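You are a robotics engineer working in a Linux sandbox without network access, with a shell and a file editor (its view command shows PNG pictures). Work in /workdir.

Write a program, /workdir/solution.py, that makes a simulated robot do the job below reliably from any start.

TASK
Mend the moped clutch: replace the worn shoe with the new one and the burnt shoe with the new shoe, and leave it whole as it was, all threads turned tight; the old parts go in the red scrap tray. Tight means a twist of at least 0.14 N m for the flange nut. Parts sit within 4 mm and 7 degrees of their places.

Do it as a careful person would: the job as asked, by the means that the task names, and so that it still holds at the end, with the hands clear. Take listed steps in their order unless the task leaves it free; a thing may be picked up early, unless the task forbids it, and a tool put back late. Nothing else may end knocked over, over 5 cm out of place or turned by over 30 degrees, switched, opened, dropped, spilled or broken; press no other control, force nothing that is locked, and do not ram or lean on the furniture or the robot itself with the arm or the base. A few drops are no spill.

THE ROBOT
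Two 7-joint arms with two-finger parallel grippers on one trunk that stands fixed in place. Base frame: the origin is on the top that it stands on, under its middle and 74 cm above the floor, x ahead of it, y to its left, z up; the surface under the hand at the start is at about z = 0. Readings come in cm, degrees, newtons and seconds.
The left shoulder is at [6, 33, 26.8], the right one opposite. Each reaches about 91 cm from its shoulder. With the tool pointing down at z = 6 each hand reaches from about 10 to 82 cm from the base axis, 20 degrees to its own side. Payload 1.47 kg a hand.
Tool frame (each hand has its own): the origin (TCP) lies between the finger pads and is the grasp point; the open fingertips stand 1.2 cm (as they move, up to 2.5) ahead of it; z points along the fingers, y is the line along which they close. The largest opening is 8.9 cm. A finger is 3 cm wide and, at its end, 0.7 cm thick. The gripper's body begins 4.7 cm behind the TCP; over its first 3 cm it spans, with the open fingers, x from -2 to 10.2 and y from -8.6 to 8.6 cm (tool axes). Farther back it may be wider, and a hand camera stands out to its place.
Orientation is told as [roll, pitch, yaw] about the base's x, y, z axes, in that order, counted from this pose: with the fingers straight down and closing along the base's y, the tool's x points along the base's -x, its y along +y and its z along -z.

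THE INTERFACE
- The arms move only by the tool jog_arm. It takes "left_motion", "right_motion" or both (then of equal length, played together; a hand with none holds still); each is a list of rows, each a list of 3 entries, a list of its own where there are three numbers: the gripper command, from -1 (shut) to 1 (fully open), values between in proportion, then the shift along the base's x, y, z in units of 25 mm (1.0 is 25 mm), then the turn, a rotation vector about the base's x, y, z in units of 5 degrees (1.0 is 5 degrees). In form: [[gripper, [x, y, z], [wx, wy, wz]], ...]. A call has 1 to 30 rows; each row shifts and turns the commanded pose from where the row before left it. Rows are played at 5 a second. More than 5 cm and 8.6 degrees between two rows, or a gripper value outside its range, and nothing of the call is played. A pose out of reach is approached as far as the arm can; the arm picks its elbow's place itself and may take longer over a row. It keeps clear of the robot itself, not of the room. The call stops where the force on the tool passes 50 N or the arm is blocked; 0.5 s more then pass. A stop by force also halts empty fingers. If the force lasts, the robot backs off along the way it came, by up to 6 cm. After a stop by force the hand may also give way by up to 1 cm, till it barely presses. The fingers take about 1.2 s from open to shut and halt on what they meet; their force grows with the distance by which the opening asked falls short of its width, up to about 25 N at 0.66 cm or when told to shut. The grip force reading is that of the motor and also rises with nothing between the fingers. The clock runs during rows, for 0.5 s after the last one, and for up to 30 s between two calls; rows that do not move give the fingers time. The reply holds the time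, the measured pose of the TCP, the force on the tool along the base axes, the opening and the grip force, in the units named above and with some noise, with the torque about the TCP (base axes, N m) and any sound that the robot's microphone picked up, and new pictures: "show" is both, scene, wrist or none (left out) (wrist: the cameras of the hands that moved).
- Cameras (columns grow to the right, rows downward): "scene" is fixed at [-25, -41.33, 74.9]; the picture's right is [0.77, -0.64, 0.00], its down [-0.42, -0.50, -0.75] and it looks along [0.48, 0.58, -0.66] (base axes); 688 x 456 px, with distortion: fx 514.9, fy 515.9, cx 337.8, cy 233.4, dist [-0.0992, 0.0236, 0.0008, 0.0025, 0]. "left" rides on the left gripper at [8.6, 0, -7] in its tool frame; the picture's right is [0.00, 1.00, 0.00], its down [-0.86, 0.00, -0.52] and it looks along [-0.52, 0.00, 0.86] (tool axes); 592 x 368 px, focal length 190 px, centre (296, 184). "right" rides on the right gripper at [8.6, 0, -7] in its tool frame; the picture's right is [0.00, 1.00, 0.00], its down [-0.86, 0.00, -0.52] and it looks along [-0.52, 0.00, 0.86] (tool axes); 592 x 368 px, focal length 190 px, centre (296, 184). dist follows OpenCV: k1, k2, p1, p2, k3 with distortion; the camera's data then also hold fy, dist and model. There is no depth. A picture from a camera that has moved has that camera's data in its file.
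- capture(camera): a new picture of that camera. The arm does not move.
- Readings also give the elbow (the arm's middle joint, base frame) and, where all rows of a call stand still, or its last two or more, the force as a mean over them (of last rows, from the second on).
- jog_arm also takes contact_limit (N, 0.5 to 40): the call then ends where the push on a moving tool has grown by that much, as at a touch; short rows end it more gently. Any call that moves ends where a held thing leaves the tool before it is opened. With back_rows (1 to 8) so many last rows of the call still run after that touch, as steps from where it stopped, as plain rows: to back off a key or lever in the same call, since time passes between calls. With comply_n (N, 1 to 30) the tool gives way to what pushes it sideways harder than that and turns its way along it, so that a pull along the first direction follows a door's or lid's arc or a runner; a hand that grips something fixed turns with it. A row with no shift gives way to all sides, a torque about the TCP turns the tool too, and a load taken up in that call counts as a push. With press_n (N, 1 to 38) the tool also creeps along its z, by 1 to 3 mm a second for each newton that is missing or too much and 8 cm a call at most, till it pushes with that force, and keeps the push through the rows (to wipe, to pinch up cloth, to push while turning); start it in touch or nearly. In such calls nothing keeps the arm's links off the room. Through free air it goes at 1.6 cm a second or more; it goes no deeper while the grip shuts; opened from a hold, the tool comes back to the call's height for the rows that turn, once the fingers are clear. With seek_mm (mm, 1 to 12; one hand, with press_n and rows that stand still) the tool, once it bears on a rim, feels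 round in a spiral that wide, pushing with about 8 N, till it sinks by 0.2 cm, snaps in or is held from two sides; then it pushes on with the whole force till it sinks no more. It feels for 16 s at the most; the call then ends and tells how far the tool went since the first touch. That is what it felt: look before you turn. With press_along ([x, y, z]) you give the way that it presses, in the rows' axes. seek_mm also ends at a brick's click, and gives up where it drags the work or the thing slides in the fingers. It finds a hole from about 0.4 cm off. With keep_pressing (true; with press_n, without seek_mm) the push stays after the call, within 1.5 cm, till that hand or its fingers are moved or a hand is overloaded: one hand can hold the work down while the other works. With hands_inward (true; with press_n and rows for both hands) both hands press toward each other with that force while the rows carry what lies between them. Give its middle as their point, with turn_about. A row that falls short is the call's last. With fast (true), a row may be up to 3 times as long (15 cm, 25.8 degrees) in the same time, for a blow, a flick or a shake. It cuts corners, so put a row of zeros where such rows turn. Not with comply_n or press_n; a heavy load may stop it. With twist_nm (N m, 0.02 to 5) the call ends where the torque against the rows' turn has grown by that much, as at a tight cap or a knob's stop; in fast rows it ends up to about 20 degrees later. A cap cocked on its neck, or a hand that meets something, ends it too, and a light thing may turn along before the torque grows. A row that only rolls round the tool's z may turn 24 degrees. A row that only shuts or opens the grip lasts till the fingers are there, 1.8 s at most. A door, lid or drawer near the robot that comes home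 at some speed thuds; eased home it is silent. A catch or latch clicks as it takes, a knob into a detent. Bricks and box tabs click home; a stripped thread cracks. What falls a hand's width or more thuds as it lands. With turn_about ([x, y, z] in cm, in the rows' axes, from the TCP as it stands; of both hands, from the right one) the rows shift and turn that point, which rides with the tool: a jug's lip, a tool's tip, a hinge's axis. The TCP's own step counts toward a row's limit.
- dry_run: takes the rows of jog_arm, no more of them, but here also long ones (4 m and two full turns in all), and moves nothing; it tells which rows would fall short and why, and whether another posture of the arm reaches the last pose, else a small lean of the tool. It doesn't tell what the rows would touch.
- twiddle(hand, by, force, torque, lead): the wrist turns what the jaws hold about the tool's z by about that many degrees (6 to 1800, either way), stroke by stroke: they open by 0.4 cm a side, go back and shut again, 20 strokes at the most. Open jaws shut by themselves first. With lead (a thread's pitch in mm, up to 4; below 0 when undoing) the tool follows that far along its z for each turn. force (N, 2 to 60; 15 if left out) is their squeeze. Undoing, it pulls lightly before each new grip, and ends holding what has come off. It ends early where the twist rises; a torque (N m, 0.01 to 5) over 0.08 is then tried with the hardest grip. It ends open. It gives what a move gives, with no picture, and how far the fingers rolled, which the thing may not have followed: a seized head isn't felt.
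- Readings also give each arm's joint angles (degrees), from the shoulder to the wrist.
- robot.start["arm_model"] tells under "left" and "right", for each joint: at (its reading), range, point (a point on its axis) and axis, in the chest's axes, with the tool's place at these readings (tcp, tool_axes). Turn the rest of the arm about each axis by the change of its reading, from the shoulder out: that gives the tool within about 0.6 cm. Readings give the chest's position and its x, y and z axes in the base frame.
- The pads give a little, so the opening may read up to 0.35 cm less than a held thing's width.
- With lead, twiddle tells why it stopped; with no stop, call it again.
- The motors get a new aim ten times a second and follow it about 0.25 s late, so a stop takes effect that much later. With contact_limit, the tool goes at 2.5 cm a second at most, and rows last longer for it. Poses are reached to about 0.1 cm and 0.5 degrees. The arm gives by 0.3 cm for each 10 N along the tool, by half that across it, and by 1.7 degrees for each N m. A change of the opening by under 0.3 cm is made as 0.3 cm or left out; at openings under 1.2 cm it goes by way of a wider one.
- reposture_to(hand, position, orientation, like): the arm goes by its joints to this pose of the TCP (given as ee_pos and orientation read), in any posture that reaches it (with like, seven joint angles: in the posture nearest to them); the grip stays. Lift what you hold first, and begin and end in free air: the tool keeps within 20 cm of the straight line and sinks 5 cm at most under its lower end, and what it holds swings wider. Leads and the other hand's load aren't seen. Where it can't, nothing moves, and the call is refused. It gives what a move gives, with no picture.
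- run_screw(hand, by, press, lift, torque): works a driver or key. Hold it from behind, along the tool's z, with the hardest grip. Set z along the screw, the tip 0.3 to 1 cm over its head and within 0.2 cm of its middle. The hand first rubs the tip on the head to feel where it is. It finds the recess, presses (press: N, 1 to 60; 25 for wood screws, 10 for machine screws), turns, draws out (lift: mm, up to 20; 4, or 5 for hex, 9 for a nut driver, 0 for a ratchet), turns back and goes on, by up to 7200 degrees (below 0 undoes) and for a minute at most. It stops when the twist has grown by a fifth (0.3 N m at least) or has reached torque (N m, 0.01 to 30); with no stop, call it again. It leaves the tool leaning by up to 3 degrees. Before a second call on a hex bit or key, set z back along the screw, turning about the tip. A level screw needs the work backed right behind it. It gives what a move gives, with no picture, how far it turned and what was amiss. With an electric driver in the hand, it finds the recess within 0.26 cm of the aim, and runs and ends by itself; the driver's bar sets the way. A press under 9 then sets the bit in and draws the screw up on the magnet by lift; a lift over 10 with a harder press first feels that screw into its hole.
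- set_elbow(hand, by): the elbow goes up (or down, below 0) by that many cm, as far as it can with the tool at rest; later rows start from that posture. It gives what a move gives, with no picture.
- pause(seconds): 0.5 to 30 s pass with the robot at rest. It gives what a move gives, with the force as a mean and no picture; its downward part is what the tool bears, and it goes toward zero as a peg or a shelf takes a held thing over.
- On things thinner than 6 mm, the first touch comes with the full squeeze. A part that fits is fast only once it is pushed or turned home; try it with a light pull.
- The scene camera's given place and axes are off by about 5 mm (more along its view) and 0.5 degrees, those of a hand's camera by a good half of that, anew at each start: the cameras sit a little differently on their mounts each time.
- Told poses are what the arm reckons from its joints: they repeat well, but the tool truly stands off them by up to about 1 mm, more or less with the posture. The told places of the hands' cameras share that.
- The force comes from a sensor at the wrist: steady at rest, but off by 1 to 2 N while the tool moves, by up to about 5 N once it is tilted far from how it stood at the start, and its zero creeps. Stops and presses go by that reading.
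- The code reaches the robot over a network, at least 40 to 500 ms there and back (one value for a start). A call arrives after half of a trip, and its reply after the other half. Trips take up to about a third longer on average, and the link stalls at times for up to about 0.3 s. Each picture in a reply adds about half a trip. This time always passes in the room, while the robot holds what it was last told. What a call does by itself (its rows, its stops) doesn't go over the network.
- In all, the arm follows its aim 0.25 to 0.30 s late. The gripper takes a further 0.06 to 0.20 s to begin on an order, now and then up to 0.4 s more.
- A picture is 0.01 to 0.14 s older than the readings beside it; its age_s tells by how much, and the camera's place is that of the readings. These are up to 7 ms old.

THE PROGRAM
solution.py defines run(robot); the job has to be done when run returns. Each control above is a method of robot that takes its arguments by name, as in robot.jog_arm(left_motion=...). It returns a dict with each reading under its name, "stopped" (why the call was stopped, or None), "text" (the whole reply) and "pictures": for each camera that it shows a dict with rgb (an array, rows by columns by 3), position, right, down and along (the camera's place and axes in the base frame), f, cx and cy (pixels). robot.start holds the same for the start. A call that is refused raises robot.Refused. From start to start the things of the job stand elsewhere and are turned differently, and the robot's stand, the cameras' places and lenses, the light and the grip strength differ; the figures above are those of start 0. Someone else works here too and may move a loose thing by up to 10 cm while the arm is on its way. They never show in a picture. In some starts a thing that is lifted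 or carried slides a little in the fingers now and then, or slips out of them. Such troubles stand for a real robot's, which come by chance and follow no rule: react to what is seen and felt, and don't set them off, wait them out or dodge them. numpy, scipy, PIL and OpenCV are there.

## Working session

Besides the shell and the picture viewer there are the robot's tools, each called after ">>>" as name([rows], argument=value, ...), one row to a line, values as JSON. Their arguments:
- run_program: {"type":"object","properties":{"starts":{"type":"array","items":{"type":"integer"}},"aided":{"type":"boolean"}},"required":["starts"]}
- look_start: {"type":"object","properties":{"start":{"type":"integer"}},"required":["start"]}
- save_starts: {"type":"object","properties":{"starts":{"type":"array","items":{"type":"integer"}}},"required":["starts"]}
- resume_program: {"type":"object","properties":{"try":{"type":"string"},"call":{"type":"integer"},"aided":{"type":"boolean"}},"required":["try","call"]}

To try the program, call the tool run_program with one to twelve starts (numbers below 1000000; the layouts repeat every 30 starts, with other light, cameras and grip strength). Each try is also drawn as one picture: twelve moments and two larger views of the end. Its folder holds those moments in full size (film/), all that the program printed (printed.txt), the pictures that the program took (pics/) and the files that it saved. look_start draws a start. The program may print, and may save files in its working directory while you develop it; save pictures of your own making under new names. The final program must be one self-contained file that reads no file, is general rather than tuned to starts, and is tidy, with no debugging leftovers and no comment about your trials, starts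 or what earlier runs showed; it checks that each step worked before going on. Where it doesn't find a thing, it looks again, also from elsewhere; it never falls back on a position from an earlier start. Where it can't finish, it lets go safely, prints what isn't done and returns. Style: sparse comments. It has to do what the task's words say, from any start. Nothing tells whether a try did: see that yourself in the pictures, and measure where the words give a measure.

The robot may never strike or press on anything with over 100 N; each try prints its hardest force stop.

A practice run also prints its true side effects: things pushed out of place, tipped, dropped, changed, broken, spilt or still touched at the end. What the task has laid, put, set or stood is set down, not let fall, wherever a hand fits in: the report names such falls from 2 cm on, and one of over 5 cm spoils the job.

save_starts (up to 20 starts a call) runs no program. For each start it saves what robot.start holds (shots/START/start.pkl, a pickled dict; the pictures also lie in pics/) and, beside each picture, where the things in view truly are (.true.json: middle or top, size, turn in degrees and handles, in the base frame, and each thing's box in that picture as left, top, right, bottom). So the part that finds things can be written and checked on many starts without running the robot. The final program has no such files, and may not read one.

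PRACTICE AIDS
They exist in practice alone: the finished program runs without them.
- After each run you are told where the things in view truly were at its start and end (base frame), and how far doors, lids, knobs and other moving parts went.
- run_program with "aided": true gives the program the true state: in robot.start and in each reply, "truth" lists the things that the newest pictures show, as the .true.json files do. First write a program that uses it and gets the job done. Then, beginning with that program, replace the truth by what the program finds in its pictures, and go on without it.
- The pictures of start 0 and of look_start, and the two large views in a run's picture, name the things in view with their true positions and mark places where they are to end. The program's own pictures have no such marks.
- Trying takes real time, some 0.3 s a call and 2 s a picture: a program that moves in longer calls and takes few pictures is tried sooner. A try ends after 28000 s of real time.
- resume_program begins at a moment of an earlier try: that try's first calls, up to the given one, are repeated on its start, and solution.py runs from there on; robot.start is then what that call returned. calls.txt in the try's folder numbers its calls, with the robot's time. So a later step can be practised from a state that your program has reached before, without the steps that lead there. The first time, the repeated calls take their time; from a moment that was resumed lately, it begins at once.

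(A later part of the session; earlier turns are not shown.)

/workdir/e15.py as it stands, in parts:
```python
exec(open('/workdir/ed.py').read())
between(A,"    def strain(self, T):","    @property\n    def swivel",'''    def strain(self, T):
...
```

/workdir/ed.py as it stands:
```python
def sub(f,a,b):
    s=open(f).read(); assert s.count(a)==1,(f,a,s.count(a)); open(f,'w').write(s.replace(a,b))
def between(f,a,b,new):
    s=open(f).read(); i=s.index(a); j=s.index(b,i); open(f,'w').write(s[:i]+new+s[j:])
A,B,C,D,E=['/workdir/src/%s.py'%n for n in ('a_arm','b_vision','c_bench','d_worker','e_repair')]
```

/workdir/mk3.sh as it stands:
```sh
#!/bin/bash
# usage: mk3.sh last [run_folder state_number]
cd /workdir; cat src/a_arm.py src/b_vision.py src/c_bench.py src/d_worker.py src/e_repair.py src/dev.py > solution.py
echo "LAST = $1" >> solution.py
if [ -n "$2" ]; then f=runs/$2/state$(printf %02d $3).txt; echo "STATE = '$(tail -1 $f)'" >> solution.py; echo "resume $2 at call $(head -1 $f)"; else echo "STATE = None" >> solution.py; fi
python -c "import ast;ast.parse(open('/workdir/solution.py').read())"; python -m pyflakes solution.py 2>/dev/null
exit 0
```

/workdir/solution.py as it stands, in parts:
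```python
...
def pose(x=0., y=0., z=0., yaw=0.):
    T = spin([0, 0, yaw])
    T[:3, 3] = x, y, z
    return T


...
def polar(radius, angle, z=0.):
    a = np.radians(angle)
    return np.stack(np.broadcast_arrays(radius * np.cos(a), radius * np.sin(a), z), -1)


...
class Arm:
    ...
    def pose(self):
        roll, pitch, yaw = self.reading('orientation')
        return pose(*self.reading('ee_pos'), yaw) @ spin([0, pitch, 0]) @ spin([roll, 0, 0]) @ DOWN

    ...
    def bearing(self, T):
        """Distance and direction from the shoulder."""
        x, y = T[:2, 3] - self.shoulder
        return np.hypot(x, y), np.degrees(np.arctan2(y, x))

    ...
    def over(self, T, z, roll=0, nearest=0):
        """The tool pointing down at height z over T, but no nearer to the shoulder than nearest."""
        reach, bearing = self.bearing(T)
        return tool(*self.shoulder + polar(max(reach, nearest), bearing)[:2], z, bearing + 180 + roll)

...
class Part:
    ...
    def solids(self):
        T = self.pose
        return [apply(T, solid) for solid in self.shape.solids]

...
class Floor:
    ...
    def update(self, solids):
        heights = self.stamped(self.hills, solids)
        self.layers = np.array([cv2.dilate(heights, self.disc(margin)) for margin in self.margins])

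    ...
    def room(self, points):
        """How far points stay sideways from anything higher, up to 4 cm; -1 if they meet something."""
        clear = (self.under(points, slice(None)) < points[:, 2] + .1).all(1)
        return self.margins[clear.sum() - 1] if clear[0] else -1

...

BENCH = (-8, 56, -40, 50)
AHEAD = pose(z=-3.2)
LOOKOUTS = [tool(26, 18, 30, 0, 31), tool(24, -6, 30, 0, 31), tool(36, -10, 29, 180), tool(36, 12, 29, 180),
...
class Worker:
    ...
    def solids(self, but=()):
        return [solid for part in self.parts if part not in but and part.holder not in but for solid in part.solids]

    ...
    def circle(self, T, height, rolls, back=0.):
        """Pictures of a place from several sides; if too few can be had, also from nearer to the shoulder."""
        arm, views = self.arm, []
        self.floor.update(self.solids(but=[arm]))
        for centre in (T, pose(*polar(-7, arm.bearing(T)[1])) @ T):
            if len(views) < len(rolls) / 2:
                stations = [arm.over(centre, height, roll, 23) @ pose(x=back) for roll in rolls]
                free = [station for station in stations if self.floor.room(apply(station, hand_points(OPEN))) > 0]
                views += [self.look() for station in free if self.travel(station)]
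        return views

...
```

```bash
cd /workdir && cat src/c_bench.py; grep -n "def match_outline" -A60 src/b_vision.py
```

```text
# ---------------------------------------------------------------- the bench

class Part:
    """A thing and where it is: on the bench, or riding on a holder (the clutch, the tray or the arm)."""

    def __init__(self, name, shape, offset, holder=None):
        self.name, self.shape, self.offset, self.holder = name, shape, offset, holder
        self.seat, self.grip, self.missed_at = offset, None, []

    @property
    def pose(self):
        return self.holder.pose @ self.offset if self.holder else self.offset

    @property
    def solids(self):
        T = self.pose
        return [apply(T, solid) for solid in self.shape.solids]

    @property
    def upright(self):
        """Whether it lies the right way up on the bare mat."""
        return not self.holder and self.offset[2, 3] < .2 and tilt_of(self.offset) < 3

    def place(self, T, holder=None):
        self.offset, self.holder = inv(holder.pose) @ T if holder else T, holder

    def lay(self, T, was):
        """Places it upright at T, in the one of its like-looking turns that is nearest to how it was."""
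        self.place(pose(*T[:3, 3], yaw_of(was) + wrap(yaw_of(T) - yaw_of(was), self.shape.period)))


ROBOT = [prism(ring(5.6), 0, 5), prism(oblong(10, 2.8) - [3, 0, 0], 0, 10.5), prism(ring(3, centre=(-2, -2, 0)), 0, 40),
         *[prism(ring(radius, centre=(x, y, 0)), 0, top)
           for y in (33, -33) for x, radius, top in ((6, 6.6, 2), (6, 5, 40), (0, 4, 5))]]


class Floor:
    """Heights over the bench. What is neither bare mat nor a known solid counts as a steep hill."""
    cell, corner, cells = .5, np.array([-25., -60., 0]), (220, 270)
    margins = [0, .5, 1, 1.5, 2, 3, 4]

    def __init__(self, views, solids):
        grid = np.dstack([*np.indices(self.cells) * self.cell, np.zeros(self.cells)]) + self.corner
        bare = np.max([view.sample(view.colours['mat'], grid) for view in views], 0) > .5
        known = cv2.dilate(self.stamped(np.zeros(self.cells, np.float32), solids), self.disc(2)) > 0
        unknown = cv2.morphologyEx((~bare & ~known).astype(np.uint8), cv2.MORPH_OPEN, self.disc(1))
        unknown[[0, -1]] = unknown[:, [0, -1]] = 1
        self.hills = 3 * self.cell * cv2.distanceTransform(unknown, cv2.DIST_L2, 5)
        self.update(solids)

    def disc(self, radius):
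        return cv2.getStructuringElement(cv2.MORPH_ELLIPSE, (2 * round(radius / self.cell) + 1,) * 2)

    def index(self, points):
        cells = np.round((points[..., :2] - self.corner[:2]) / self.cell).astype(np.int32)
        return np.clip(cells, 0, np.array(self.cells, np.int32) - 1)

    def stamped(self, heights, solids):
        for solid in solids + ROBOT:
            layer = np.zeros_like(heights)
            cv2.fillConvexPoly(layer, cv2.convexHull(self.index(solid)[:, ::-1].copy()), float(solid[:, 2].max()))
            heights = np.maximum(heights, layer)
        return heights

    def update(self, solids):
        heights = self.stamped(self.hills, solids)
        self.layers = np.array([cv2.dilate(heights, self.disc(margin)) for margin in self.margins])

    def hill(self, points):
        cells = self.index(points)
        return self.hills[cells[..., 0], cells[..., 1]]

    def unknown(self, view):
        """Mask of the pixels that look at a hill."""
        return np.any([self.hill(view.ground(z)) > z for z in (0, 2, 4, 6, 9)], 0)

    def under(self, points, margin):
        """The greatest height near each point; margin counts through the margins."""
        cells = self.index(points)
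        return self.layers[margin, cells[..., 0], cells[..., 1]]

    def room(self, points):
        """How far points stay sideways from anything higher, up to 4 cm; -1 if they meet something."""
        clear = (self.under(points, slice(None)) < points[:, 2] + .1).all(1)
        return self.margins[clear.sum() - 1] if clear[0] else -1

    def crowding(self, points, shift):
        """Grows with what points would meet while they shift, and with what stands round them at the end."""
        met = sum(np.clip(self.under(points + shift * part, 0) - points[:, 2], 0, 1).mean() for part in (.25, .5, .75, 1))
        return 5 * met + np.clip(self.under(points + shift, slice(None)) - points[:, 2], 0, 1).mean()

    def lift(self, poses, points, from_end, lowest):
        """How far each pose has to rise for its points to pass over everything, more closely near a way's ends."""
        moved = points @ poses[:, :3, :3].transpose(0, 2, 1) + poses[:, None, :3, 3]
        care = np.minimum(from_end, 3)[:, None]
        ground = self.under(moved, care.astype(int)) + 1 + .2 * care
        return (np.maximum(ground, np.minimum(lowest, 4 * from_end[:, None])) - moved[..., 2]).max(1)


class Route:
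    """Ways from where the arm is to a goal. With a load they keep low and over bare mat, where a fall does no harm."""

    def __init__(self, arm, floor, load, goal):
        self.arm, self.floor, self.load = arm, floor, load
        self.ends = np.array([arm.unfold(arm.aim), arm.unfold(goal)])
        points = [hand_points(arm.width), finger_points(arm.opening or 1, 1), finger_points(arm.opening or 1, -1)]
        self.points = np.vstack(points + ([apply(load.offset, load.shape.points)] if load else []))

    def from_end(self, way):
        return np.min([distance + angle / 8 for distance, angle in (Arm.spans(way, end) for end in self.ends)], 0)

    def heights(self, way):
        """The least height of the tool at each station."""
        return way[:, 6] + self.floor.lift(self.arm.fold(way), self.points, self.from_end(way), 3.3 if self.load else 5.5)

    def detour(self):
        """The best way through a lattice of reaches, bearings and stages of the wrist's turn."""
        stages = np.linspace(*self.ends, 2 + int(norm(np.diff(self.ends[:, 2:6], axis=0)) / 15))
        reaches = np.union1d(self.ends[:, 0], np.arange(20, 70, 2))
        bearings = np.union1d(self.ends[:, 1], np.arange(-120, 40, 3))
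        lattice = np.tile(stages[:, None, None], (1, len(reaches), len(bearings), 1))
        lattice[..., 0], lattice[..., 1] = reaches[:, None], bearings
        shape, stations = lattice.shape[:3], lattice.reshape(-1, 7)
        heights = np.concatenate([self.heights(layer.reshape(-1, 7)) for layer in lattice])
        excess = heights - heights.min() if self.load else .15 * np.maximum(heights - self.ends[:, 6].max(), 0)
        toll = 1 + excess + .4 * excess ** 2 + .5 * np.maximum(23 - stations[:, 0], 0)
        numbers = np.pad(np.arange(len(stations)).reshape(shape), 1, constant_values=-1)
        onward = np.array([np.roll(numbers, move, (0, 1, 2))[1:-1, 1:-1, 1:-1].ravel()
                           for move in itertools.product((0, -1), (-1, 0, 1), (-1, 0, 1)) if any(move)])
        here, there = np.nonzero(onward >= 0)[1], onward[onward >= 0]
        distance, angle = Arm.spans(stations[here], stations[there])
        cost = (np.hypot(distance, angle / 4) + .5 * abs(heights[here] - heights[there])) * (toll[here] + toll[there])
        first, last = (np.ravel_multi_index((stage, reaches.searchsorted(end[0]), bearings.searchsorted(end[1])), shape)
                       for stage, end in zip((0, shape[0] - 1), self.ends))
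        _, before = csgraph.dijkstra(csr_matrix((cost + 1e-6, (here, there)), (len(stations),) * 2), indices=first,
                                     return_predecessors=True)
        chain = [last]
        while chain[0] != first:
            chain.insert(0, before[chain[0]])
        return stations[chain]

    def path(self, way):
        """Poses along a way, with its corners rounded, at heights that clear everything."""
        way = self.arm.pace(way, .6, 3)
        way[1:-1] = gaussian_filter1d(way, 1.2, 0, mode='nearest')[1:-1]
        heights = np.maximum(self.heights(way), 0 if self.load else np.linspace(*self.ends[:, 6], len(way)))
        heights[[0, -1]] = self.ends[:, 6]
        rows = np.arange(len(way))
        way[:, 6] = (heights - .8 * np.maximum(abs(rows - rows[:, None]) - 1, 0)).max(1)
        way = np.vstack([self.ends[0], way, self.ends[1]])
        steps = np.minimum(1.2 + .5 * self.from_end(way[1:]), 2.5 if self.load else 4)
        return list(self.arm.fold(self.arm.pace(way, steps))[1:])

    def paths(self):
        yield self.path(self.detour())
        yield self.path(self.ends)
174:def match_outline(shape, views, evidence, near, reach, floor, tilt):
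175-    """The pose, within 45 degrees of a tilt, at which a shape covers most evidence, and how well (about 1 at best).
176-
177-    evidence holds, for each view, an image for each of the shape's hues.
178-    """
179-    rng = np.random.default_rng(0)
180-    skin, normals = (shape.skin[0] - shape.middle).astype(np.float32), shape.skin[1].astype(np.float32)
181-    hue, size = shape.hue_at(shape.skin[0]), norm(skin, axis=1).mean()
182-
183-    def scores(turns, places, blurred, n):
184-        R = turns.as_matrix().astype(np.float32).transpose(0, 2, 1)
185-        points, outward, total = skin[:n] @ R + places[:, None].astype(np.float32), normals[:n] @ R, 0
186-        for view, images in zip(views, blurred):
187-            sight = view.camera[:3, 3] - places
188-            facing = (outward @ (sight / norm(sight, axis=1)[:, None])[..., None].astype(np.float32))[..., 0]
189-            for k, image in enumerate(images):
190-                mine = hue[:n] == k
191-                total += 4 * (np.maximum(facing[:, mine], 0) * view.sample(image, points[:, mine])).sum(1) / n / len(views)
192-        ground, z = floor.under(points, 0), points[..., 2]
193-        sunk = np.clip(ground - z - .2 * (ground > 0), 0, .5).mean(1) + np.maximum(-z.min(1), 0)
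194-        support = np.where(floor.hill(points) > 0, 1, floor.under(points, 1))
195-        afloat = np.maximum((z - support).min(1) - .2, 0)
196-        steady = np.exp(60 * ((R[:, :, 2] @ shape.rests.T).max(1) - 1))
197-        ruled_out = (abs(np.degrees(np.arccos(np.clip(R[:, 2, 2], -1, 1))) - tilt) > 45) | (floor.hill(places) > 2)
198-        return total - .5 * sunk - .1 * afloat + .06 * steady * (ground.max(1) < 1) - ruled_out
199-
200-    step = max(.4, reach / 70)
201-    xs, ys = (np.arange(-reach, reach + step, step) + centre for centre in apply(near, shape.middle)[:2])
202-    grid = np.stack(np.meshgrid(xs, ys, np.arange(.5, 11, .5), indexing='ij'), -1).reshape(len(xs), -1, 3)
203-    hull = np.mean([view.sample(cv2.GaussianBlur(np.max(images, 0), (0, 0), 2 * size), grid)
204-                    for view, images in zip(views, evidence)], 0)
205-    above = grid[..., 2] - floor.under(grid, 4)
206-    weight = np.exp(12 * (hull - (floor.hill(grid) > 2.)) - .5 * np.maximum(above - size, 0), dtype=float).ravel()
207-    places = grid.reshape(-1, 3)[rng.choice(weight.size, 4000 if tilt == 90 else 2500, p=weight / weight.sum())]
208-    places += rng.normal(0, .25 * size, places.shape)
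209-    turns = Rotation.from_euler('zxz', rng.uniform([0, tilt - 35, 0], [360, tilt + 35, 360], places.shape), degrees=True)
210-    for stage in range(8):
211-        scale, n = .75 ** stage, int(80 * 1.42 ** stage)
212-        blurred = [[cv2.GaussianBlur(image, (0, 0), .6 + size * scale) for image in images] for images in evidence]
213-        best = scores(turns, places, blurred, n)
214-        keep = np.argsort(-best)[:len(best) // 2]
215-        turns, places, best = turns[keep], places[keep], best[keep]
216-        for _ in range(6 + 7 * stage):
217-            stride = scale * rng.random((len(best), 1))
218-            new_turns = Rotation.from_rotvec(rng.normal(0, .35, places.shape) * stride) * turns
219-            new_places = places + rng.normal(0, .2 * size, places.shape) * stride
220-            score = scores(new_turns, new_places, blurred, n)
221-            better = score > best
222-            turns = Rotation.from_quat(np.where(better[:, None], new_turns.as_quat(), turns.as_quat()))
223-            places, best = np.where(better[:, None], new_places, places), np.maximum(score, best)
224-    k = best.argmax()
225-    return pose(*places[k]) @ spin(turns[k].as_rotvec(degrees=True)) @ pose(*-shape.middle), float(best[k])
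226-
227-
228-# ---------------------------------------------------------------- shapes
229-
230-def edge(points, tangent, outward, tint, facing=0):
231-    """Edge points; the tint falls in the outward direction. facing 1 or -1: only seen from outside or inside."""
232-    n = len(points)
233-    return np.c_[points, np.broadcast_to(tangent, (n, 3)), np.broadcast_to(outward, (n, 3)),
234-                 np.tile([*TINTS[tint], facing], (n, 1))]
```

```bash
cd /workdir && tail -30 solution.py; cat src/dev.py | head -100; grep -n "def polar" -A4 src/*.py; grep -n "def over" -A14 src/a_arm.py; grep -n "def bearing" -A6 src/a_arm.py
```

```text
def restore(robot, text):
    d = pickle.loads(zlib.decompress(base64.b64decode(text)))
    CALLS[0] = d['calls']
    robot.start = {**robot.pause(seconds=.5), **d['start']}
    job = Repair(robot); vars(job.arm).update(d['arm'])
    for name, shape, offset, seat, grip, _ in d['parts']:
        p = job.add(name, SHAPES[shape], offset); p.seat = seat; p.grip = None if grip is None else p.shape.grips[grip]
    for p, row in zip(job.parts, d['parts']): p.holder = job.arm if row[5] == 'arm' else None if row[5] is None else job.parts[row[5]]
    for n, (kind, v) in d['rest'].items(): setattr(job, n, job.parts[v] if kind == 'part' else [job.parts[i] for i in v] if kind == 'parts' else v)
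    job.camera_error = getattr(job, 'mount', job.camera_error)
    job.floor = Floor.__new__(Floor); job.floor.hills = d['hills'].astype(np.float32); job.floor.update(job.solids())
    return job, d['step'] + 1
def run(robot):
    robot = Spy(robot); t0 = time.time()
    job, first = restore(robot, STATE) if STATE else (Repair(robot), 0)
    JOB[0] = job
    try:
        for k, (name, step) in enumerate(job.steps()):
            if first <= k <= LAST:
                note('=====', k, name, 'real %.0f' % (time.time() - t0))
                job.persist(step); save(job, k)
        job.withdraw(); note('END', 'real %.0f' % (time.time() - t0)); print('END')
    except Exception as e:
        note('FAILED', repr(e), [(f.name, f.lineno) for f in traceback.extract_tb(e.__traceback__)]); print('FAILED', repr(e))
LAST = 10
STATE = None
_scrap = Repair.scrap
def scrap(self, shoe):
    _scrap(self, shoe); note('FORCED', shoe.name, fmt(shoe.pose)); self.locate(shoe); note('RESULT', shoe.name, fmt(shoe.pose), self.in_tray(shoe))
Repair.scrap = scrap


import builtins, pickle, base64, traceback, time, zlib
LOG = open('log.txt', 'w')
CALLS = [0]
CLOCK = [0.]
TRUTH = {}
def fmt(T):
    lean = difference(level(T) @ (DOWN if T[2, 2] < 0 else np.eye(4)), T)[1]
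    return '(%.2f %.2f %.2f y%.1f t%.1f,%.1f)' % (*T[:3, 3], yaw_of(T), lean[0], lean[1])
def note(*a):
    out, a = [], list(a)
    while a:
        x = a.pop(0)
        if isinstance(x, Fit):
            T = a.pop(0); s, r = difference(T, x.pose)
            if T[2, 2] < 0: s, r = T[:3, :3].T @ s, T[:3, :3].T @ r
            x = '%s n%d %.2f d%s r%s' % ('ok' if x.good else 'BAD', x.count, x.share, s.round(2), r.round(1))
        elif isinstance(x, np.ndarray): x = x.round(2)
        elif isinstance(x, float): x = round(x, 2)
        elif isinstance(x, str): x = x.replace('\n', ' | ')
        out.append(x)
    builtins.print('[%d %.0f]' % (CALLS[0], CLOCK[0]), *out, file=LOG, flush=True)
class Spy:
    def __init__(self, robot): self.r = robot; self.start = robot.start; self.Refused = robot.Refused
    def __getattr__(self, name):
        def call(**k):
            CALLS[0] += 1
            job = JOB[0]
            if name == 'jog_arm' and SLIP and job.load and job.arm.held_width and 'contact_limit' not in k and len(k['left_motion']) > 7 and SLIPS.get(id(job.load), 0) < SLIP[0] and RNG.random() < SLIP[1]:
                n = RNG.integers(1, min(len(k['left_motion']), SLIP[2])); SLIPS[id(job.load)] = SLIPS.get(id(job.load), 0) + 1
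                rows = k['left_motion'][:n + 3]
                for row in rows[n:]: row[0] = min(1., 2 * (job.arm.width + .8) / OPEN - 1)
                self.r.jog_arm(left_motion=rows); k = dict(left_motion=[[-1, [0, 0, 0], [0, 0, 0]]] * 2); CALLS[0] += 1
                note('INJECT', job.load.name, int(n))
            reply = getattr(self.r, name)(**k)
            CLOCK[0] = reply.get('t', CLOCK[0])
            if name == 'capture' and k['camera'] == 'left':
                arm = JOB[0].arm
                pickle.dump((reply['pictures']['left'], arm.pose, arm.width, JOB[0].camera_error, [(p.name, type(p.shape).__name__, p.pose, getattr(p.holder, 'name', 'arm' if p.holder else None)) for p in JOB[0].parts], reply.get('truth')), open('c%03d.pkl' % CALLS[0], 'wb'))
                TRUTH['t'] = reply.get('truth')
            if name == 'dry_run' and 'fall short' in reply['text']: note('   short:', reply['text'].split('(row')[1][:70].replace('\n', ' '))
            if name not in ('capture', 'dry_run') and 'passed its limit' in (reply['stopped'] or ''): note('   FORCE', name, reply['stopped'][:110], reply['left_ee_pos'], reply['left_orientation'], reply['left_joint angles'], [(f.name, f.lineno) for f in traceback.extract_stack()][-8:])
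            if name == 'jog_arm' and reply['stopped'] and 'contact_limit' not in k: note('   STOP', reply['stopped'][:70], reply['left_ee_pos'], reply['left_width'])
            if name != 'capture' and name != 'dry_run' and 'sound' in reply['text'].lower(): note('   SOUND', [l for l in reply['text'].split('\n') if 'sound' in l.lower()])
            return reply
        return call
_examine = Worker.examine
def examine(self, part, views, reach):
    pickle.dump(dict(views=[(v.rgb.astype(np.uint8), v.camera, v.focal, v.centre, v.fingers) for v in views], reach=reach, k=self.parts.index(part), hills=self.floor.hills.astype(np.float16), truth=TRUTH.get('t'),
                     parts=[(p.name, type(p.shape).__name__, p.pose) for p in self.parts]), open('e%03d.pkl' % CALLS[0], 'wb'))
    T, ok = _examine(self, part, views, reach)
    mid = apply(T, (part.shape.points.min(0) + part.shape.points.max(0)) / 2)
    true = [t for t in TRUTH.get('t') or [] if part.name in t['name'] and 'centre' in t]
    true = min(true, key=lambda t: norm(mid - t['centre'])) if true else None
    note('   found', part.name, ok, mid, 'yaw %.0f tilt %.0f' % (yaw_of(T), tilt_of(T)), 'TRUE', true and (true['centre'], true['yaw'], true.get('tilt')))
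    return T, ok
Worker.examine = examine
JOB = [None]
SLIP, SLIPS, RNG = None, {}, np.random.default_rng()
SHAPES = dict(CARRIER=CARRIER, PLATE=PLATE, TRAY=TRAY, SHOE=SHOE, OLD_SHOE=OLD_SHOE, SPRING=SPRING, NUT=NUT, BELL=BELL)
def save(job, k):
    P = job.parts
    def ref(v):
        if isinstance(v, Part): return ('part', P.index(v))
        if isinstance(v, list) and v and isinstance(v[0], Part): return ('parts', [P.index(p) for p in v])
        return ('plain', v)
    d = dict(step=k, calls=CALLS[0], start={n: job.robot.start[n] for n in ('arm_model', 'chest position', 'chest axes')},
             arm={n: v for n, v in vars(job.arm).items() if n in ('aim', 'opening', 'held_width')},
             hills=job.floor.hills.astype(np.float16),
             parts=[(p.name, [n for n, s in SHAPES.items() if s is p.shape][0], p.offset, p.seat,
                     None if p.grip is None else p.shape.grips.index(p.grip),
                     'arm' if p.holder is job.arm else P.index(p.holder) if p.holder else None) for p in P],
             rest={n: ref(v) for n, v in vars(job).items() if n not in ('robot', 'arm', 'parts', 'floor', 'views', 'held_by', 'chance')})
    open('state%02d.txt' % k, 'w').write('%d\n%s' % (CALLS[0], base64.b64encode(zlib.compress(pickle.dumps(d))).decode()))
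def restore(robot, text):
    d = pickle.loads(zlib.decompress(base64.b64decode(text)))
    CALLS[0] = d['calls']
    robot.start = {**robot.pause(seconds=.5), **d['start']}
    job = Repair(robot); vars(job.arm).update(d['arm'])
    for name, shape, offset, seat, grip, _ in d['parts']:
        p = job.add(name, SHAPES[shape], offset); p.seat = seat; p.grip = None if grip is None else p.shape.grips[grip]
    for p, row in zip(job.parts, d['parts']): p.holder = job.arm if row[5] == 'arm' else None if row[5] is None else job.parts[row[5]]
    for n, (kind, v) in d['rest'].items(): setattr(job, n, job.parts[v] if kind == 'part' else [job.parts[i] for i in v] if kind == 'parts' else v)
    job.camera_error = getattr(job, 'mount', job.camera_error)
    job.floor = Floor.__new__(Floor); job.floor.hills = d['hills'].astype(np.float32); job.floor.update(job.solids())
    return job, d['step'] + 1
def run(robot):
    robot = Spy(robot); t0 = time.time()
    job, first = restore(robot, STATE) if STATE else (Repair(robot), 0)
    JOB[0] = job
    try:
        for k, (name, step) in enumerate(job.steps()):
            if first <= k <= LAST:
                note('=====', k, name, 'real %.0f' % (time.time() - t0))
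                job.persist(step); save(job, k)
        job.withdraw(); note('END', 'real %.0f' % (time.time() - t0)); print('END')
    except Exception as e:
        note('FAILED', repr(e), [(f.name, f.lineno) for f in traceback.extract_tb(e.__traceback__)]); print('FAILED', repr(e))
src/a_arm.py:74:def polar(radius, angle, z=0.):
src/a_arm.py-75-    a = np.radians(angle)
src/a_arm.py-76-    return np.stack(np.broadcast_arrays(radius * np.cos(a), radius * np.sin(a), z), -1)
src/a_arm.py-77-
src/a_arm.py-78-
170:    def over(self, T, z, roll=0, nearest=0):
171-        """The tool pointing down at height z over T, but no nearer to the shoulder than nearest."""
172-        reach, bearing = self.bearing(T)
173-        return tool(*self.shoulder + polar(max(reach, nearest), bearing)[:2], z, bearing + 180 + roll)
174-
175-    def strain(self, T):
176-        """Grows as the wrist gets too near or far, straightens or bends sideways, and as the last joint nears its end."""
177-        wrist = T @ WRIST
178-        reach, bearing = self.bearing(wrist)
179-        forearm = pose(yaw=bearing) @ spin([0, 24 - 1.85 * wrist[2, 3], 0])
180-        outward, sideways, _ = T[:3, 2] @ forearm[:3, :3]
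181-        return (1.2 * max(0, 22 - reach, reach - 67) ** 2 + 1200 * max(0, outward + .33) ** 2 + 15 * sideways ** 2
182-                + (self.roll(T) / 105) ** 6)
183-
184-    @property
161:    def bearing(self, T):
162-        """Distance and direction from the shoulder."""
163-        x, y = T[:2, 3] - self.shoulder
164-        return np.hypot(x, y), np.degrees(np.arctan2(y, x))
165-
166-    def roll(self, T):
167-        """The last joint's angle at T with the elbow upright."""
```

```bash
cd /workdir && for s in runs/058_start*; do echo $s; grep -n -i "forced\|located\|refit scrap" $s/printed.txt | head -12; done
```

```text
runs/058_start300
runs/058_start303
runs/058_start315
runs/058_start322
runs/058_start325
runs/058_start327
```

```bash
cd /workdir && for s in runs/058_start*; do echo $s; grep -n "FORCED\|RESULT\|found" $s/log.txt | head -14; done; sed -n '/FORCED burnt/,/RESULT burnt/p' runs/058_start303/log.txt | head -70
```

```text
runs/058_start300
98:[142 406] FORCED worn shoe (21.31 -15.68 0.42 y134.8 t0.3,-0.9)
118:[157 427]    found worn shoe 1.06 [ 19.77 -16.86   1.77] yaw 135 tilt 0 TRUE ([19.8, -16.9, 1.8], 135.0, 0)
136:[178 456]    found worn shoe 1.07 [ 19.77 -16.84   1.8 ] yaw 135 tilt 0 TRUE ([19.8, -16.9, 1.8], 135.0, 0)
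137:[178 456] RESULT worn shoe (21.31 -15.67 0.41 y134.8 t0.3,-0.1) True
209:[262 597] FORCED burnt shoe (15.31 -15.40 0.37 y137.2 t-0.2,-0.1)
233:[284 619]    found burnt shoe 0.58 [ 13.87 -16.63   1.78] yaw 137 tilt 0 TRUE ([13.8, -16.6, 1.8], 137.0, 0)
253:[308 648]    found burnt shoe 0.67 [ 13.83 -16.62   1.79] yaw 137 tilt 0 TRUE ([13.8, -16.6, 1.8], 137.0, 0)
254:[308 648] RESULT burnt shoe (15.32 -15.40 0.38 y137.1 t-0.2,0.2) True
runs/058_start303
99:[142 399] FORCED worn shoe (21.23 -15.68 0.47 y134.8 t0.1,-0.5)
119:[157 419]    found worn shoe 1.02 [ 19.73 -16.81   1.89] yaw 135 tilt 0 TRUE ([19.8, -16.9, 1.8], 135.0, 0)
136:[177 447]    found worn shoe 1.07 [ 19.7  -16.81   1.82] yaw 135 tilt 1 TRUE ([19.8, -16.9, 1.8], 135.0, 0)
137:[177 447] RESULT worn shoe (21.25 -15.64 0.44 y134.7 t0.3,-0.5) True
171:[217 527]    found new shoe 1.16 [ 26.61 -24.28   1.4 ] yaw -112 tilt 0 TRUE ([26.5, -24.3, 1.4], -112.0, 0)
190:[240 574]    found new shoe 1.15 [ 29.5  -25.97   1.4 ] yaw -113 tilt 0 TRUE ([29.4, -26.0, 1.4], -113.0, 0)
262:[335 717] FORCED burnt shoe (8.10 -16.13 0.39 y-74.9 t0.6,-0.6)
284:[356 736]    found burnt shoe 0.01 [14.23  3.    5.05] yaw 138 tilt 151 TRUE ([10.0, -15.8, 1.8], -75.0, 0)
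295:[371 758]    found burnt shoe 0.02 [14.18  2.11  4.89] yaw 169 tilt 147 TRUE ([10.0, -15.8, 1.8], -75.0, 0)
299:[397 799]    found burnt shoe 0.4 [42.77 25.96  6.17] yaw -97 tilt 93 TRUE ([10.0, -15.8, 1.8], -75.0, 0)
319:[424 850]    found burnt shoe 0.11 [45.25 25.33  4.62] yaw 88 tilt 87 TRUE ([10.0, -15.8, 1.8], -75.0, 0)
320:[424 850] RESULT burnt shoe (46.39 26.66 3.01 y87.5 t82.4,33.1) False
341:[463 918]    found burnt shoe 0.12 [45.33 47.65  4.  ] yaw -85 tilt 91 TRUE ([10.0, -15.8, 1.8], -75.0, 0)
360:[488 954]    found burnt shoe 0.08 [44.2  50.14  5.92] yaw -150 tilt 43 TRUE ([10.0, -15.8, 1.8], -75.0, 0)
runs/058_start315
93:[134 386] FORCED worn shoe (26.79 -22.75 0.43 y89.0 t0.2,-0.8)
108:[147 403]    found worn shoe 1.16 [ 24.87 -22.4    1.68] yaw 88 tilt 2 TRUE ([24.8, -22.4, 1.8], 89.0, 0)
121:[165 427]    found worn shoe 0.93 [ 25.27 -22.34   1.9 ] yaw 87 tilt 2 TRUE ([24.8, -22.4, 1.8], 89.0, 0)
122:[165 427] RESULT worn shoe (27.15 -22.73 0.50 y87.3 t-2.0,0.5) True
174:[231 554] FORCED burnt shoe (20.88 -21.52 0.43 y90.4 t-0.7,-0.8)
191:[247 570]    found burnt shoe 0.74 [ 18.94 -21.24   1.76] yaw 90 tilt 0 TRUE ([18.9, -21.2, 1.8], 90.0, 0)
202:[261 587]    found burnt shoe 0.69 [ 18.94 -21.25   1.79] yaw 90 tilt 0 TRUE ([18.9, -21.2, 1.8], 90.0, 0)
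203:[261 587] RESULT burnt shoe (20.86 -21.50 0.40 y90.0 t0.0,-0.4) True
runs/058_start322
100:[142 411] FORCED worn shoe (21.60 -14.59 0.42 y134.4 t0.0,-1.7)
119:[157 432]    found worn shoe 1.12 [ 20.   -15.78   1.74] yaw 135 tilt 0 TRUE ([19.9, -15.8, 1.8], 135.0, 0)
132:[174 456]    found worn shoe 1.06 [ 20.01 -15.76   1.79] yaw 134 tilt 1 TRUE ([19.9, -15.8, 1.8], 135.0, 0)
133:[174 456] RESULT worn shoe (21.57 -14.60 0.41 y134.4 t0.1,-0.5) True
199:[261 608] FORCED burnt shoe (14.84 -15.46 0.37 y136.5 t-0.6,0.3)
222:[283 630]    found burnt shoe 0.58 [ 13.37 -16.68   1.74] yaw 137 tilt 0 TRUE ([13.3, -16.7, 1.8], 137.0, 0)
247:[312 662]    found burnt shoe 0.67 [ 13.35 -16.65   1.81] yaw 136 tilt 0 TRUE ([13.3, -16.7, 1.8], 137.0, 0)
248:[312 662] RESULT burnt shoe (14.86 -15.44 0.42 y136.4 t-0.1,-0.4) True
runs/058_start325
96:[137 409] FORCED worn shoe (36.60 -27.45 0.46 y89.9 t0.1,-0.7)
129:[170 445]    found worn shoe 1.12 [ 34.96 -26.88   2.29] yaw 83 tilt 9 TRUE ([34.8, -27.3, 1.8], 90.0, 0)
147:[191 475]    found worn shoe 1.1 [ 35.19 -27.02   2.07] yaw 90 tilt 3 TRUE ([34.8, -27.3, 1.8], 90.0, 0)
148:[191 475] RESULT worn shoe (37.09 -27.33 0.67 y90.5 t-2.6,0.5) True
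217:[287 652] FORCED burnt shoe (30.67 -26.49 0.41 y90.4 t-0.2,-0.2)
233:[304 678]    found burnt shoe 0.76 [ 28.73 -26.28   1.79] yaw 91 tilt 1 TRUE ([28.8, -26.4, 1.8], 90.0, 0)
246:[322 704]    found burnt shoe 0.67 [ 28.76 -26.25   1.83] yaw 90 tilt 0 TRUE ([28.8, -26.4, 1.8], 90.0, 0)
247:[322 704] RESULT burnt shoe (30.67 -26.49 0.43 y90.5 t-0.0,0.2) True
runs/058_start327
90:[130 394] FORCED worn shoe (21.84 -15.58 0.49 y134.7 t0.3,-1.2)
108:[143 413]    found worn shoe 1.11 [ 20.25 -16.74   1.85] yaw 135 tilt 1 TRUE ([20.3, -16.8, 1.8], 135.0, 0)
125:[165 444]    found worn shoe 1.08 [ 20.25 -16.76   1.84] yaw 134 tilt 1 TRUE ([20.3, -16.8, 1.8], 135.0, 0)
126:[165 444] RESULT worn shoe (21.81 -15.59 0.46 y134.4 t0.2,-0.5) True
160:[209 528]    found new shoe 1.16 [24.67 21.84  1.4 ] yaw 38 tilt 0 TRUE ([24.7, 21.7, 1.4], 38.0, 0)
221:[288 687] FORCED burnt shoe (14.80 -14.55 0.43 y135.1 t-0.6,0.1)
238:[304 700]    found burnt shoe 0.72 [ 13.19 -15.58   1.8 ] yaw 129 tilt 2 TRUE ([13.3, -15.8, 1.8], 135.0, 0)
259:[331 734]    found burnt shoe 0.57 [ 13.26 -15.72   1.83] yaw 135 tilt 0 TRUE ([13.3, -15.8, 1.8], 135.0, 0)
260:[331 734] RESULT burnt shoe (14.80 -14.55 0.44 y134.9 t0.0,-0.2) True
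[335 717] FORCED burnt shoe (8.10 -16.13 0.39 y-74.9 t0.6,-0.6)
[337 719]    short:  9: the arm would meet the other arm; short by 0.5 cm and 4.0 degrees;
[338 719]    short:  9: the arm would meet the other arm; short by 0.3 cm and 4.0 degrees;
[339 719]    short:  3: the arm would meet the other arm; short by 1.4 cm and 1.0 degrees;
[340 719]    short:  3: the arm would meet the other arm; short by 1.4 cm and 1.0 degrees;
[341 719]    short:  6: the arm would meet the other arm; short by 0.2 cm and 4.0 degrees;
[342 719]    short:  6: the arm would meet the other arm; short by 0.5 cm and 8.0 degrees;
[343 719]    short:  7: the arm would meet the other arm; short by 0.0 cm and 6.0 degrees;
[344 719]    short:  6: the arm would meet the other arm; short by 0.2 cm and 5.0 degrees;
[345 719]    path 3 
[346 724]    at (7.87 -9.14 19.00 y137.5 t0.1,0.1) [ 78.  -7.  10. 131.   1.  56.  44.]
[347 724] refit new shoe ok n169 0.99 d[ 0.05 -0.04 -0.01] r[ 0.  0. -0.]
[347 724] refit bell ok n110 0.98 d[ 0.01 -0.09 -0.  ] r[0. 0. 0.]
[348 724]    path 14 
[349 728]    at (16.68 6.34 17.00 y-124.2 t-0.1,0.2) [ 60. -34.   7. 157.   5.  57. 120.]
[351 728]    path 11 
[352 732]    at (17.91 1.02 17.00 y150.7 t0.2,-0.1) [ 74. -21.  -5. 148.  -2.  53.  42.]
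[354 732]    path 12 
[355 736]    at (12.44 -0.54 17.04 y60.7 t-0.0,-0.2) [ 94. -22. -14. 148.  -7.  53. -35.]
[356 736] refit new shoe ok n173 1.00 d[-0.05 -0.07  0.01] r[ 0.   0.  -0.1]
[356 736] refit bell BAD n0 0.00 d[0. 0. 0.] r[0. 0. 0.]
[356 736] refit bell ok n155 0.97 d[-0.03  0.    0.02] r[0.  0.  0.2]
[356 736]    found burnt shoe 0.01 [14.23  3.    5.05] yaw 138 tilt 151 TRUE ([10.0, -15.8, 1.8], -75.0, 0)
[357 736]    path 11 
[358 746]    at (11.66 3.63 15.64 y-24.7 t0.2,-0.1) [ 108.  -32.  -29.  156.  -18.   55. -111.]
[360 746]    path 14 
[361 750]    at (13.82 -0.63 15.71 y79.2 t-0.1,0.1) [ 89. -19. -12. 148.  -5.  50. -20.]
[363 750]    path 7 
[364 753]    at (16.38 0.07 15.62 y131.6 t-0.1,-0.1) [ 81. -19.  -8. 148.  -3.  50.  27.]
[366 753]    path 7 
[367 756]    at (17.31 2.53 15.70 y-176.7 t-0.2,-0.0) [ 72. -23.  -2. 152.  -1.  51.  74.]
[369 756]    path 7 
[370 758]    at (16.06 4.82 15.72 y-124.8 t0.1,0.1) [ 63. -29.   7. 156.   4.  53. 122.]
[371 758]    found burnt shoe 0.02 [14.18  2.11  4.89] yaw 169 tilt 147 TRUE ([10.0, -15.8, 1.8], -75.0, 0)
[373 774]    reposture [  25.  -30.    0.  136.    0.   79. -155.] [  49.  -23.  -20.  126.    8.  102. -149.] None
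[397 799] refit new shoe ok n163 1.00 d[ 0.03  0.07 -0.  ] r[0.  0.  0.2]
[397 799] refit bell ok n141 0.99 d[ 0.04  0.06 -0.01] r[ 0.   0.  -0.1]
[397 799]    found burnt shoe 0.4 [42.77 25.96  6.17] yaw -97 tilt 93 TRUE ([10.0, -15.8, 1.8], -75.0, 0)
[398 799]    path 25 
[399 820]    at (44.32 29.09 17.76 y-112.3 t0.1,0.1) [ 30. -14. -23. 139.  -7.  54.  79.]
[401 820]    path 7 
[402 822]    at (41.57 28.82 17.77 y-60.4 t0.1,0.0) [ 24. -19. -16. 144.  -7.  54. 132.]
[404 822]    path 33 
[406 831]    at (33.92 25.56 17.80 y39.4 t0.1,-0.2) [ 79. -61. -55. 152. -47.  79. -84.]
[408 831]    path 1 
[409 833]    at (33.87 25.57 17.79 y39.5 t0.1,-0.2) [ 79. -61. -54. 152. -47.  79. -84.]
[410 834]    reposture [ 58. -52. -36. 152. -31.  79. -98.] [ 60. -45. -41. 154. -31.  66. -99.] None
[411 836]    reposture [  38.  -38.  -21.  154.  -15.   66. -112.] [  38.  -36.  -22.  155.  -15.   60. -113.] None
[412 837]    reposture [  15.  -32.    0.  155.    0.   60. -125.] [  16.  -34.   -1.  156.   -1.   58. -125.] None
[413 837]    path 8 
[414 840]    at (36.23 24.45 17.81 y91.6 t-0.1,0.2) [  6. -28.   9. 151.   5.  56. -77.]
[416 840]    path 14 
[417 844]    at (39.03 28.26 17.84 y-164.2 t0.2,-0.0) [-20. -26.  27. 148.  14.  56.  13.]
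[419 844]    path 7 
[420 847]    at (37.33 30.24 17.82 y-112.3 t0.1,-0.2) [-31. -33.  34. 151.  21.  59.  55.]
[422 847]    path 7 
[423 850]    at (34.72 30.10 17.78 y-60.2 t0.0,0.0) [-39. -45.  41. 154.  31.  66.  99.]
[424 850]    found burnt shoe 0.11 [45.25 25.33  4.62] yaw 88 tilt 87 TRUE ([10.0, -15.8, 1.8], -75.0, 0)
[424 850] RESULT burnt shoe (46.39 26.66 3.01 y87.5 t82.4,33.1) False
[741 1339] FORCED burnt shoe (16.46 -17.23 0.40 y149.1 t-0.1,0.2)
[743 1348]    path 4 
[744 1349]    at (16.46 -17.31 18.94 y-128.2 t0.1,0.0) [ 76.  10.   2. 111.  -0.  59. 130.]
[746 1349]    short:  11: the arm would meet the other arm; short by 0.0 cm and 3.0 degrees
[747 1349]    short:  11: the arm would meet the other arm; short by 0.0 cm and 3.0 degrees
[748 1349]    short:  11: the arm would meet the other arm; short by 0.0 cm and 5.0 degrees
[749 1349]    short:  11: the arm would meet the other arm; short by 0.0 cm and 5.0 degrees
[750 1349]    short:  6: the arm would meet the other arm; short by 0.0 cm and 5.0 degrees;
[751 1349]    short:  6: the arm would meet the other arm; short by 0.0 cm and 5.0 degrees;
[752 1349]    path 4 
[753 1354]    at (15.08 -10.29 19.00 y-128.2 t0.0,0.0) [ 75.  -3.   3. 126.   0.  56. 130.]
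```

```bash
cd /workdir && tail -4 solution.py > /tmp/forced.py && python - <<'E'
exec(open('/workdir/ed.py').read())
sub(D, '''        """Pictures of a place from several sides; if too few can be had, also from nearer to the shoulder."""
        arm, views = self.arm, []
        self.floor.update(self.solids(but=[arm]))
        for centre in (T, pose(*polar(-7, arm.bearing(T)[1])) @ T):
            if len(views) < len(rolls) / 2:
                stations = [arm.over(centre, height, roll, 23) @ pose(x=back) for roll in rolls]
''', '''        """Pictures of a place from several sides; if too few can be had, also from where the arm has more room."""
        arm, views, (x, y) = self.arm, [], ROOMY - T[:2, 3]
        self.floor.update(self.solids(but=[arm]))
        for aside in polar(np.array([0, 7, 14]), np.degrees(np.arctan2(y, x))):
            if len(views) < len(rolls) / 2:
                stations = [arm.over(pose(*aside) @ T, height, roll, 23) @ pose(x=back) for roll in rolls]
''')
sub(D, '''BENCH = (-8, 56, -40, 50)
''', '''BENCH, ROOMY = (-8, 56, -40, 50), np.array([30, 5])
''')
E
./mk3.sh 10; cat /tmp/forced.py; cat /tmp/forced.py >> solution.py; tail -7 solution.py
```

```text
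_scrap = Repair.scrap
def scrap(self, shoe):
    _scrap(self, shoe); note('FORCED', shoe.name, fmt(shoe.pose)); self.locate(shoe); note('RESULT', shoe.name, fmt(shoe.pose), self.in_tray(shoe))
Repair.scrap = scrap
        note('FAILED', repr(e), [(f.name, f.lineno) for f in traceback.extract_tb(e.__traceback__)]); print('FAILED', repr(e))
LAST = 10
STATE = None
_scrap = Repair.scrap
def scrap(self, shoe):
    _scrap(self, shoe); note('FORCED', shoe.name, fmt(shoe.pose)); self.locate(shoe); note('RESULT', shoe.name, fmt(shoe.pose), self.in_tray(shoe))
Repair.scrap = scrap
```

>>> run_program(starts=[303,327,300,325], aided=true)

```text
start 303: the program ran to its end; ended at 772 s after 375 calls; force stops 0; side effects: none; picture: runs/059_start303/film.png
truly, at the start (base frame, cm): new shoe middle [15.5, 18.9, 1.4], turned 130.0 degrees; new shoe middle [28.3, 6.7, 1.4], turned -69.0 degrees; blue shoe spring middle [14.3, 0.3, 5.9], turned 175.0 degrees; clutch bell middle [14.5, 3.0, 6.1], turned -90.0 degrees; flange nut middle [14.5, 3.0, 9.3], turned -90.0 degrees; worn shoe middle [16.4, 2.8, 4.9], turned -90.0 degrees; burnt shoe middle [12.6, 3.2, 4.9], turned 90.0 degrees; red scrap tray top [15.5, -16.5, 0.4], turned -90.0 degrees; clutch leaflet middle [47.4, 5.4, 13.3], turned -89.0 degrees; red plug cap middle [26.4, 43.8, 3.4], turned -90.0 degrees; long head nut middle [21.0, 40.6, 2.1], turned -90.0 degrees; long head nut middle [21.0, 45.0, 2.1], turned -90.0 degrees; red scrap tray middle [15.5, -16.5, 1.3], turned -90.0 degrees; thick washer middle [15.8, 40.6, 2.1], turned -90.0 degrees; new spark plug middle [26.4, 51.6, 4.7], turned -90.0 degrees; long head nut middle [21.0, 49.4, 2.1], turned -90.0 degrees
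truly, at the end (base frame, cm): new shoe middle [16.4, 2.9, 4.9], turned -89.0 degrees; new shoe middle [12.5, 3.2, 4.9], turned 89.0 degrees; blue shoe spring middle [30.1, -6.1, 0.5], turned 116.0 degrees; blue shoe spring middle [34.1, -20.1, 0.5], turned 145.0 degrees; clutch bell middle [30.2, 29.9, 2.5], turned -90.0 degrees; flange nut middle [26.1, 17.9, 0.7], turned -150.0 degrees; worn shoe middle [20.3, -16.7, 1.8], turned 135.0 degrees; burnt shoe middle [13.8, -16.9, 1.8], turned 135.0 degrees; red scrap tray top [15.5, -16.5, 0.4], turned -90.0 degrees; red scrap tray middle [15.5, -16.5, 1.3], turned -90.0 degrees; clutch leaflet middle [47.4, 5.4, 13.3], turned -89.0 degrees; thick washer middle [15.8, 40.6, 2.1], turned -90.0 degrees; hollow dowel middle [10.6, 40.6, 1.6], turned -90.0 degrees; long head nut middle [21.0, 40.6, 2.1], turned -90.0 degrees
END

start 327: the program ran to its end; ended at 1136 s after 553 calls; force stops 0; side effects: none; picture: runs/059_start327/film.png
truly, at the start (base frame, cm): new shoe middle [25.2, -1.8, 1.4], turned 154.0 degrees; blue shoe spring middle [14.7, 5.7, 5.9], turned 175.0 degrees; clutch bell middle [14.5, 3.0, 6.1], turned -90.0 degrees; flange nut middle [14.5, 3.0, 9.3], turned -90.0 degrees; worn shoe middle [16.4, 2.8, 4.9], turned -90.0 degrees; burnt shoe middle [12.6, 3.2, 4.9], turned 90.0 degrees; red scrap tray top [15.5, -16.5, 0.4], turned -90.0 degrees; clutch leaflet middle [43.6, 2.9, 13.3], turned -86.0 degrees; red plug cap middle [26.4, 43.8, 3.4], turned -90.0 degrees; long head nut middle [21.0, 40.6, 2.1], turned -90.0 degrees; red scrap tray middle [15.5, -16.5, 1.3], turned -90.0 degrees
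truly, at the end (base frame, cm): new shoe middle [16.5, 2.8, 4.9], turned -90.0 degrees; new shoe middle [12.5, 3.1, 4.9], turned 90.0 degrees; blue shoe spring middle [25.9, 8.0, 0.5], turned 115.0 degrees; blue shoe spring middle [34.1, -26.0, 0.5], turned 176.0 degrees; clutch bell middle [38.0, 33.9, 2.5], turned -90.0 degrees; flange nut middle [22.0, 16.0, 0.7], turned -30.0 degrees; worn shoe middle [20.3, -16.9, 1.8], turned 135.0 degrees; burnt shoe middle [13.8, -17.7, 1.8], turned 136.0 degrees; red scrap tray top [15.5, -16.5, 0.4], turned -90.0 degrees; red scrap tray middle [15.5, -16.5, 1.3], turned -90.0 degrees; clutch leaflet middle [43.6, 2.9, 13.3], turned -86.0 degrees; hollow dowel middle [10.6, 40.6, 1.6], turned -90.0 degrees
END

start 300: the program ran to its end; ended at 760 s after 358 calls; force stops 0; side effects: none; picture: runs/059_start300/film.png
truly, at the start (base frame, cm): new shoe middle [13.9, 17.9, 1.4], turned -110.0 degrees; new shoe middle [26.7, 22.9, 1.4], turned -31.0 degrees; blue shoe spring middle [14.3, 0.3, 5.9], turned 175.0 degrees; clutch bell middle [14.5, 3.0, 6.1], turned -90.0 degrees; flange nut middle [14.5, 3.0, 9.3], turned -90.0 degrees; worn shoe middle [16.4, 2.8, 4.9], turned -90.0 degrees; burnt shoe middle [12.6, 3.2, 4.9], turned 90.0 degrees; red scrap tray top [15.5, -16.5, 0.4], turned -90.0 degrees; clutch leaflet middle [46.2, 2.8, 13.3], turned -91.0 degrees; red plug cap middle [26.4, 43.8, 3.4], turned -90.0 degrees; long head nut middle [21.0, 40.6, 2.1], turned -90.0 degrees
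truly, at the end (base frame, cm): new shoe middle [12.6, 3.1, 4.9], turned 91.0 degrees; new shoe middle [16.4, 2.8, 4.9], turned -90.0 degrees; blue shoe spring middle [27.9, 2.0, 0.5], turned 115.0 degrees; blue shoe spring middle [30.1, 11.8, 0.5], turned -94.0 degrees; clutch bell middle [38.0, 33.9, 2.5], turned -90.0 degrees; flange nut middle [24.0, 13.9, 0.7], turned -59.0 degrees; worn shoe middle [19.8, -16.8, 1.8], turned 135.0 degrees; burnt shoe middle [13.7, -16.8, 1.8], turned 135.0 degrees; red scrap tray top [15.5, -16.5, 0.4], turned -90.0 degrees; red scrap tray middle [15.5, -16.5, 1.3], turned -90.0 degrees; clutch leaflet middle [46.2, 2.8, 13.3], turned -91.0 degrees; thick washer middle [15.8, 40.6, 2.1], turned -90.0 degrees; hollow dowel middle [10.6, 40.6, 1.6], turned -90.0 degrees; long head nut middle [21.0, 40.6, 2.1], turned -90.0 degrees
END

start 325: the program ran to its end; ended at 925 s after 448 calls; force stops 0; side effects: none; picture: runs/059_start325/film.png
truly, at the start (base frame, cm): new shoe middle [17.9, 19.1, 1.4], turned -27.0 degrees; new shoe middle [32.2, 18.0, 1.4], turned 102.0 degrees; blue shoe spring middle [29.3, -9.7, 5.9], turned 175.0 degrees; clutch bell middle [29.5, -7.0, 6.1], turned -90.0 degrees; flange nut middle [29.5, -7.0, 9.3], turned -90.0 degrees; worn shoe middle [31.4, -7.2, 4.9], turned -90.0 degrees; burnt shoe middle [27.6, -6.8, 4.9], turned 90.0 degrees; red scrap tray top [30.5, -26.5, 0.4], turned -90.0 degrees; red scrap tray middle [30.5, -26.5, 1.3], turned -90.0 degrees; clutch leaflet middle [56.8, -0.1, 13.3], turned -91.0 degrees
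truly, at the end (base frame, cm): new shoe middle [27.5, -6.8, 4.9], turned 90.0 degrees; new shoe middle [31.4, -7.1, 4.9], turned -89.0 degrees; blue shoe spring middle [24.1, 6.0, 0.5], turned 175.0 degrees; blue shoe spring middle [16.0, 3.9, 0.5], turned 85.0 degrees; clutch bell middle [14.0, -10.1, 2.5], turned -90.0 degrees; flange nut middle [36.0, 6.0, 0.7], turned -90.0 degrees; worn shoe middle [34.7, -26.4, 1.8], turned 90.0 degrees; burnt shoe middle [28.2, -26.2, 1.8], turned 90.0 degrees; red scrap tray top [30.5, -26.5, 0.4], turned -90.0 degrees; red scrap tray middle [30.5, -26.5, 1.3], turned -90.0 degrees; clutch leaflet middle [56.8, -0.1, 13.3], turned -91.0 degrees; thick washer middle [30.8, 30.6, 2.1], turned -90.0 degrees; hollow dowel middle [25.6, 30.6, 1.6], turned -90.0 degrees; long head nut middle [36.0, 30.6, 2.1], turned -90.0 degrees
END
```

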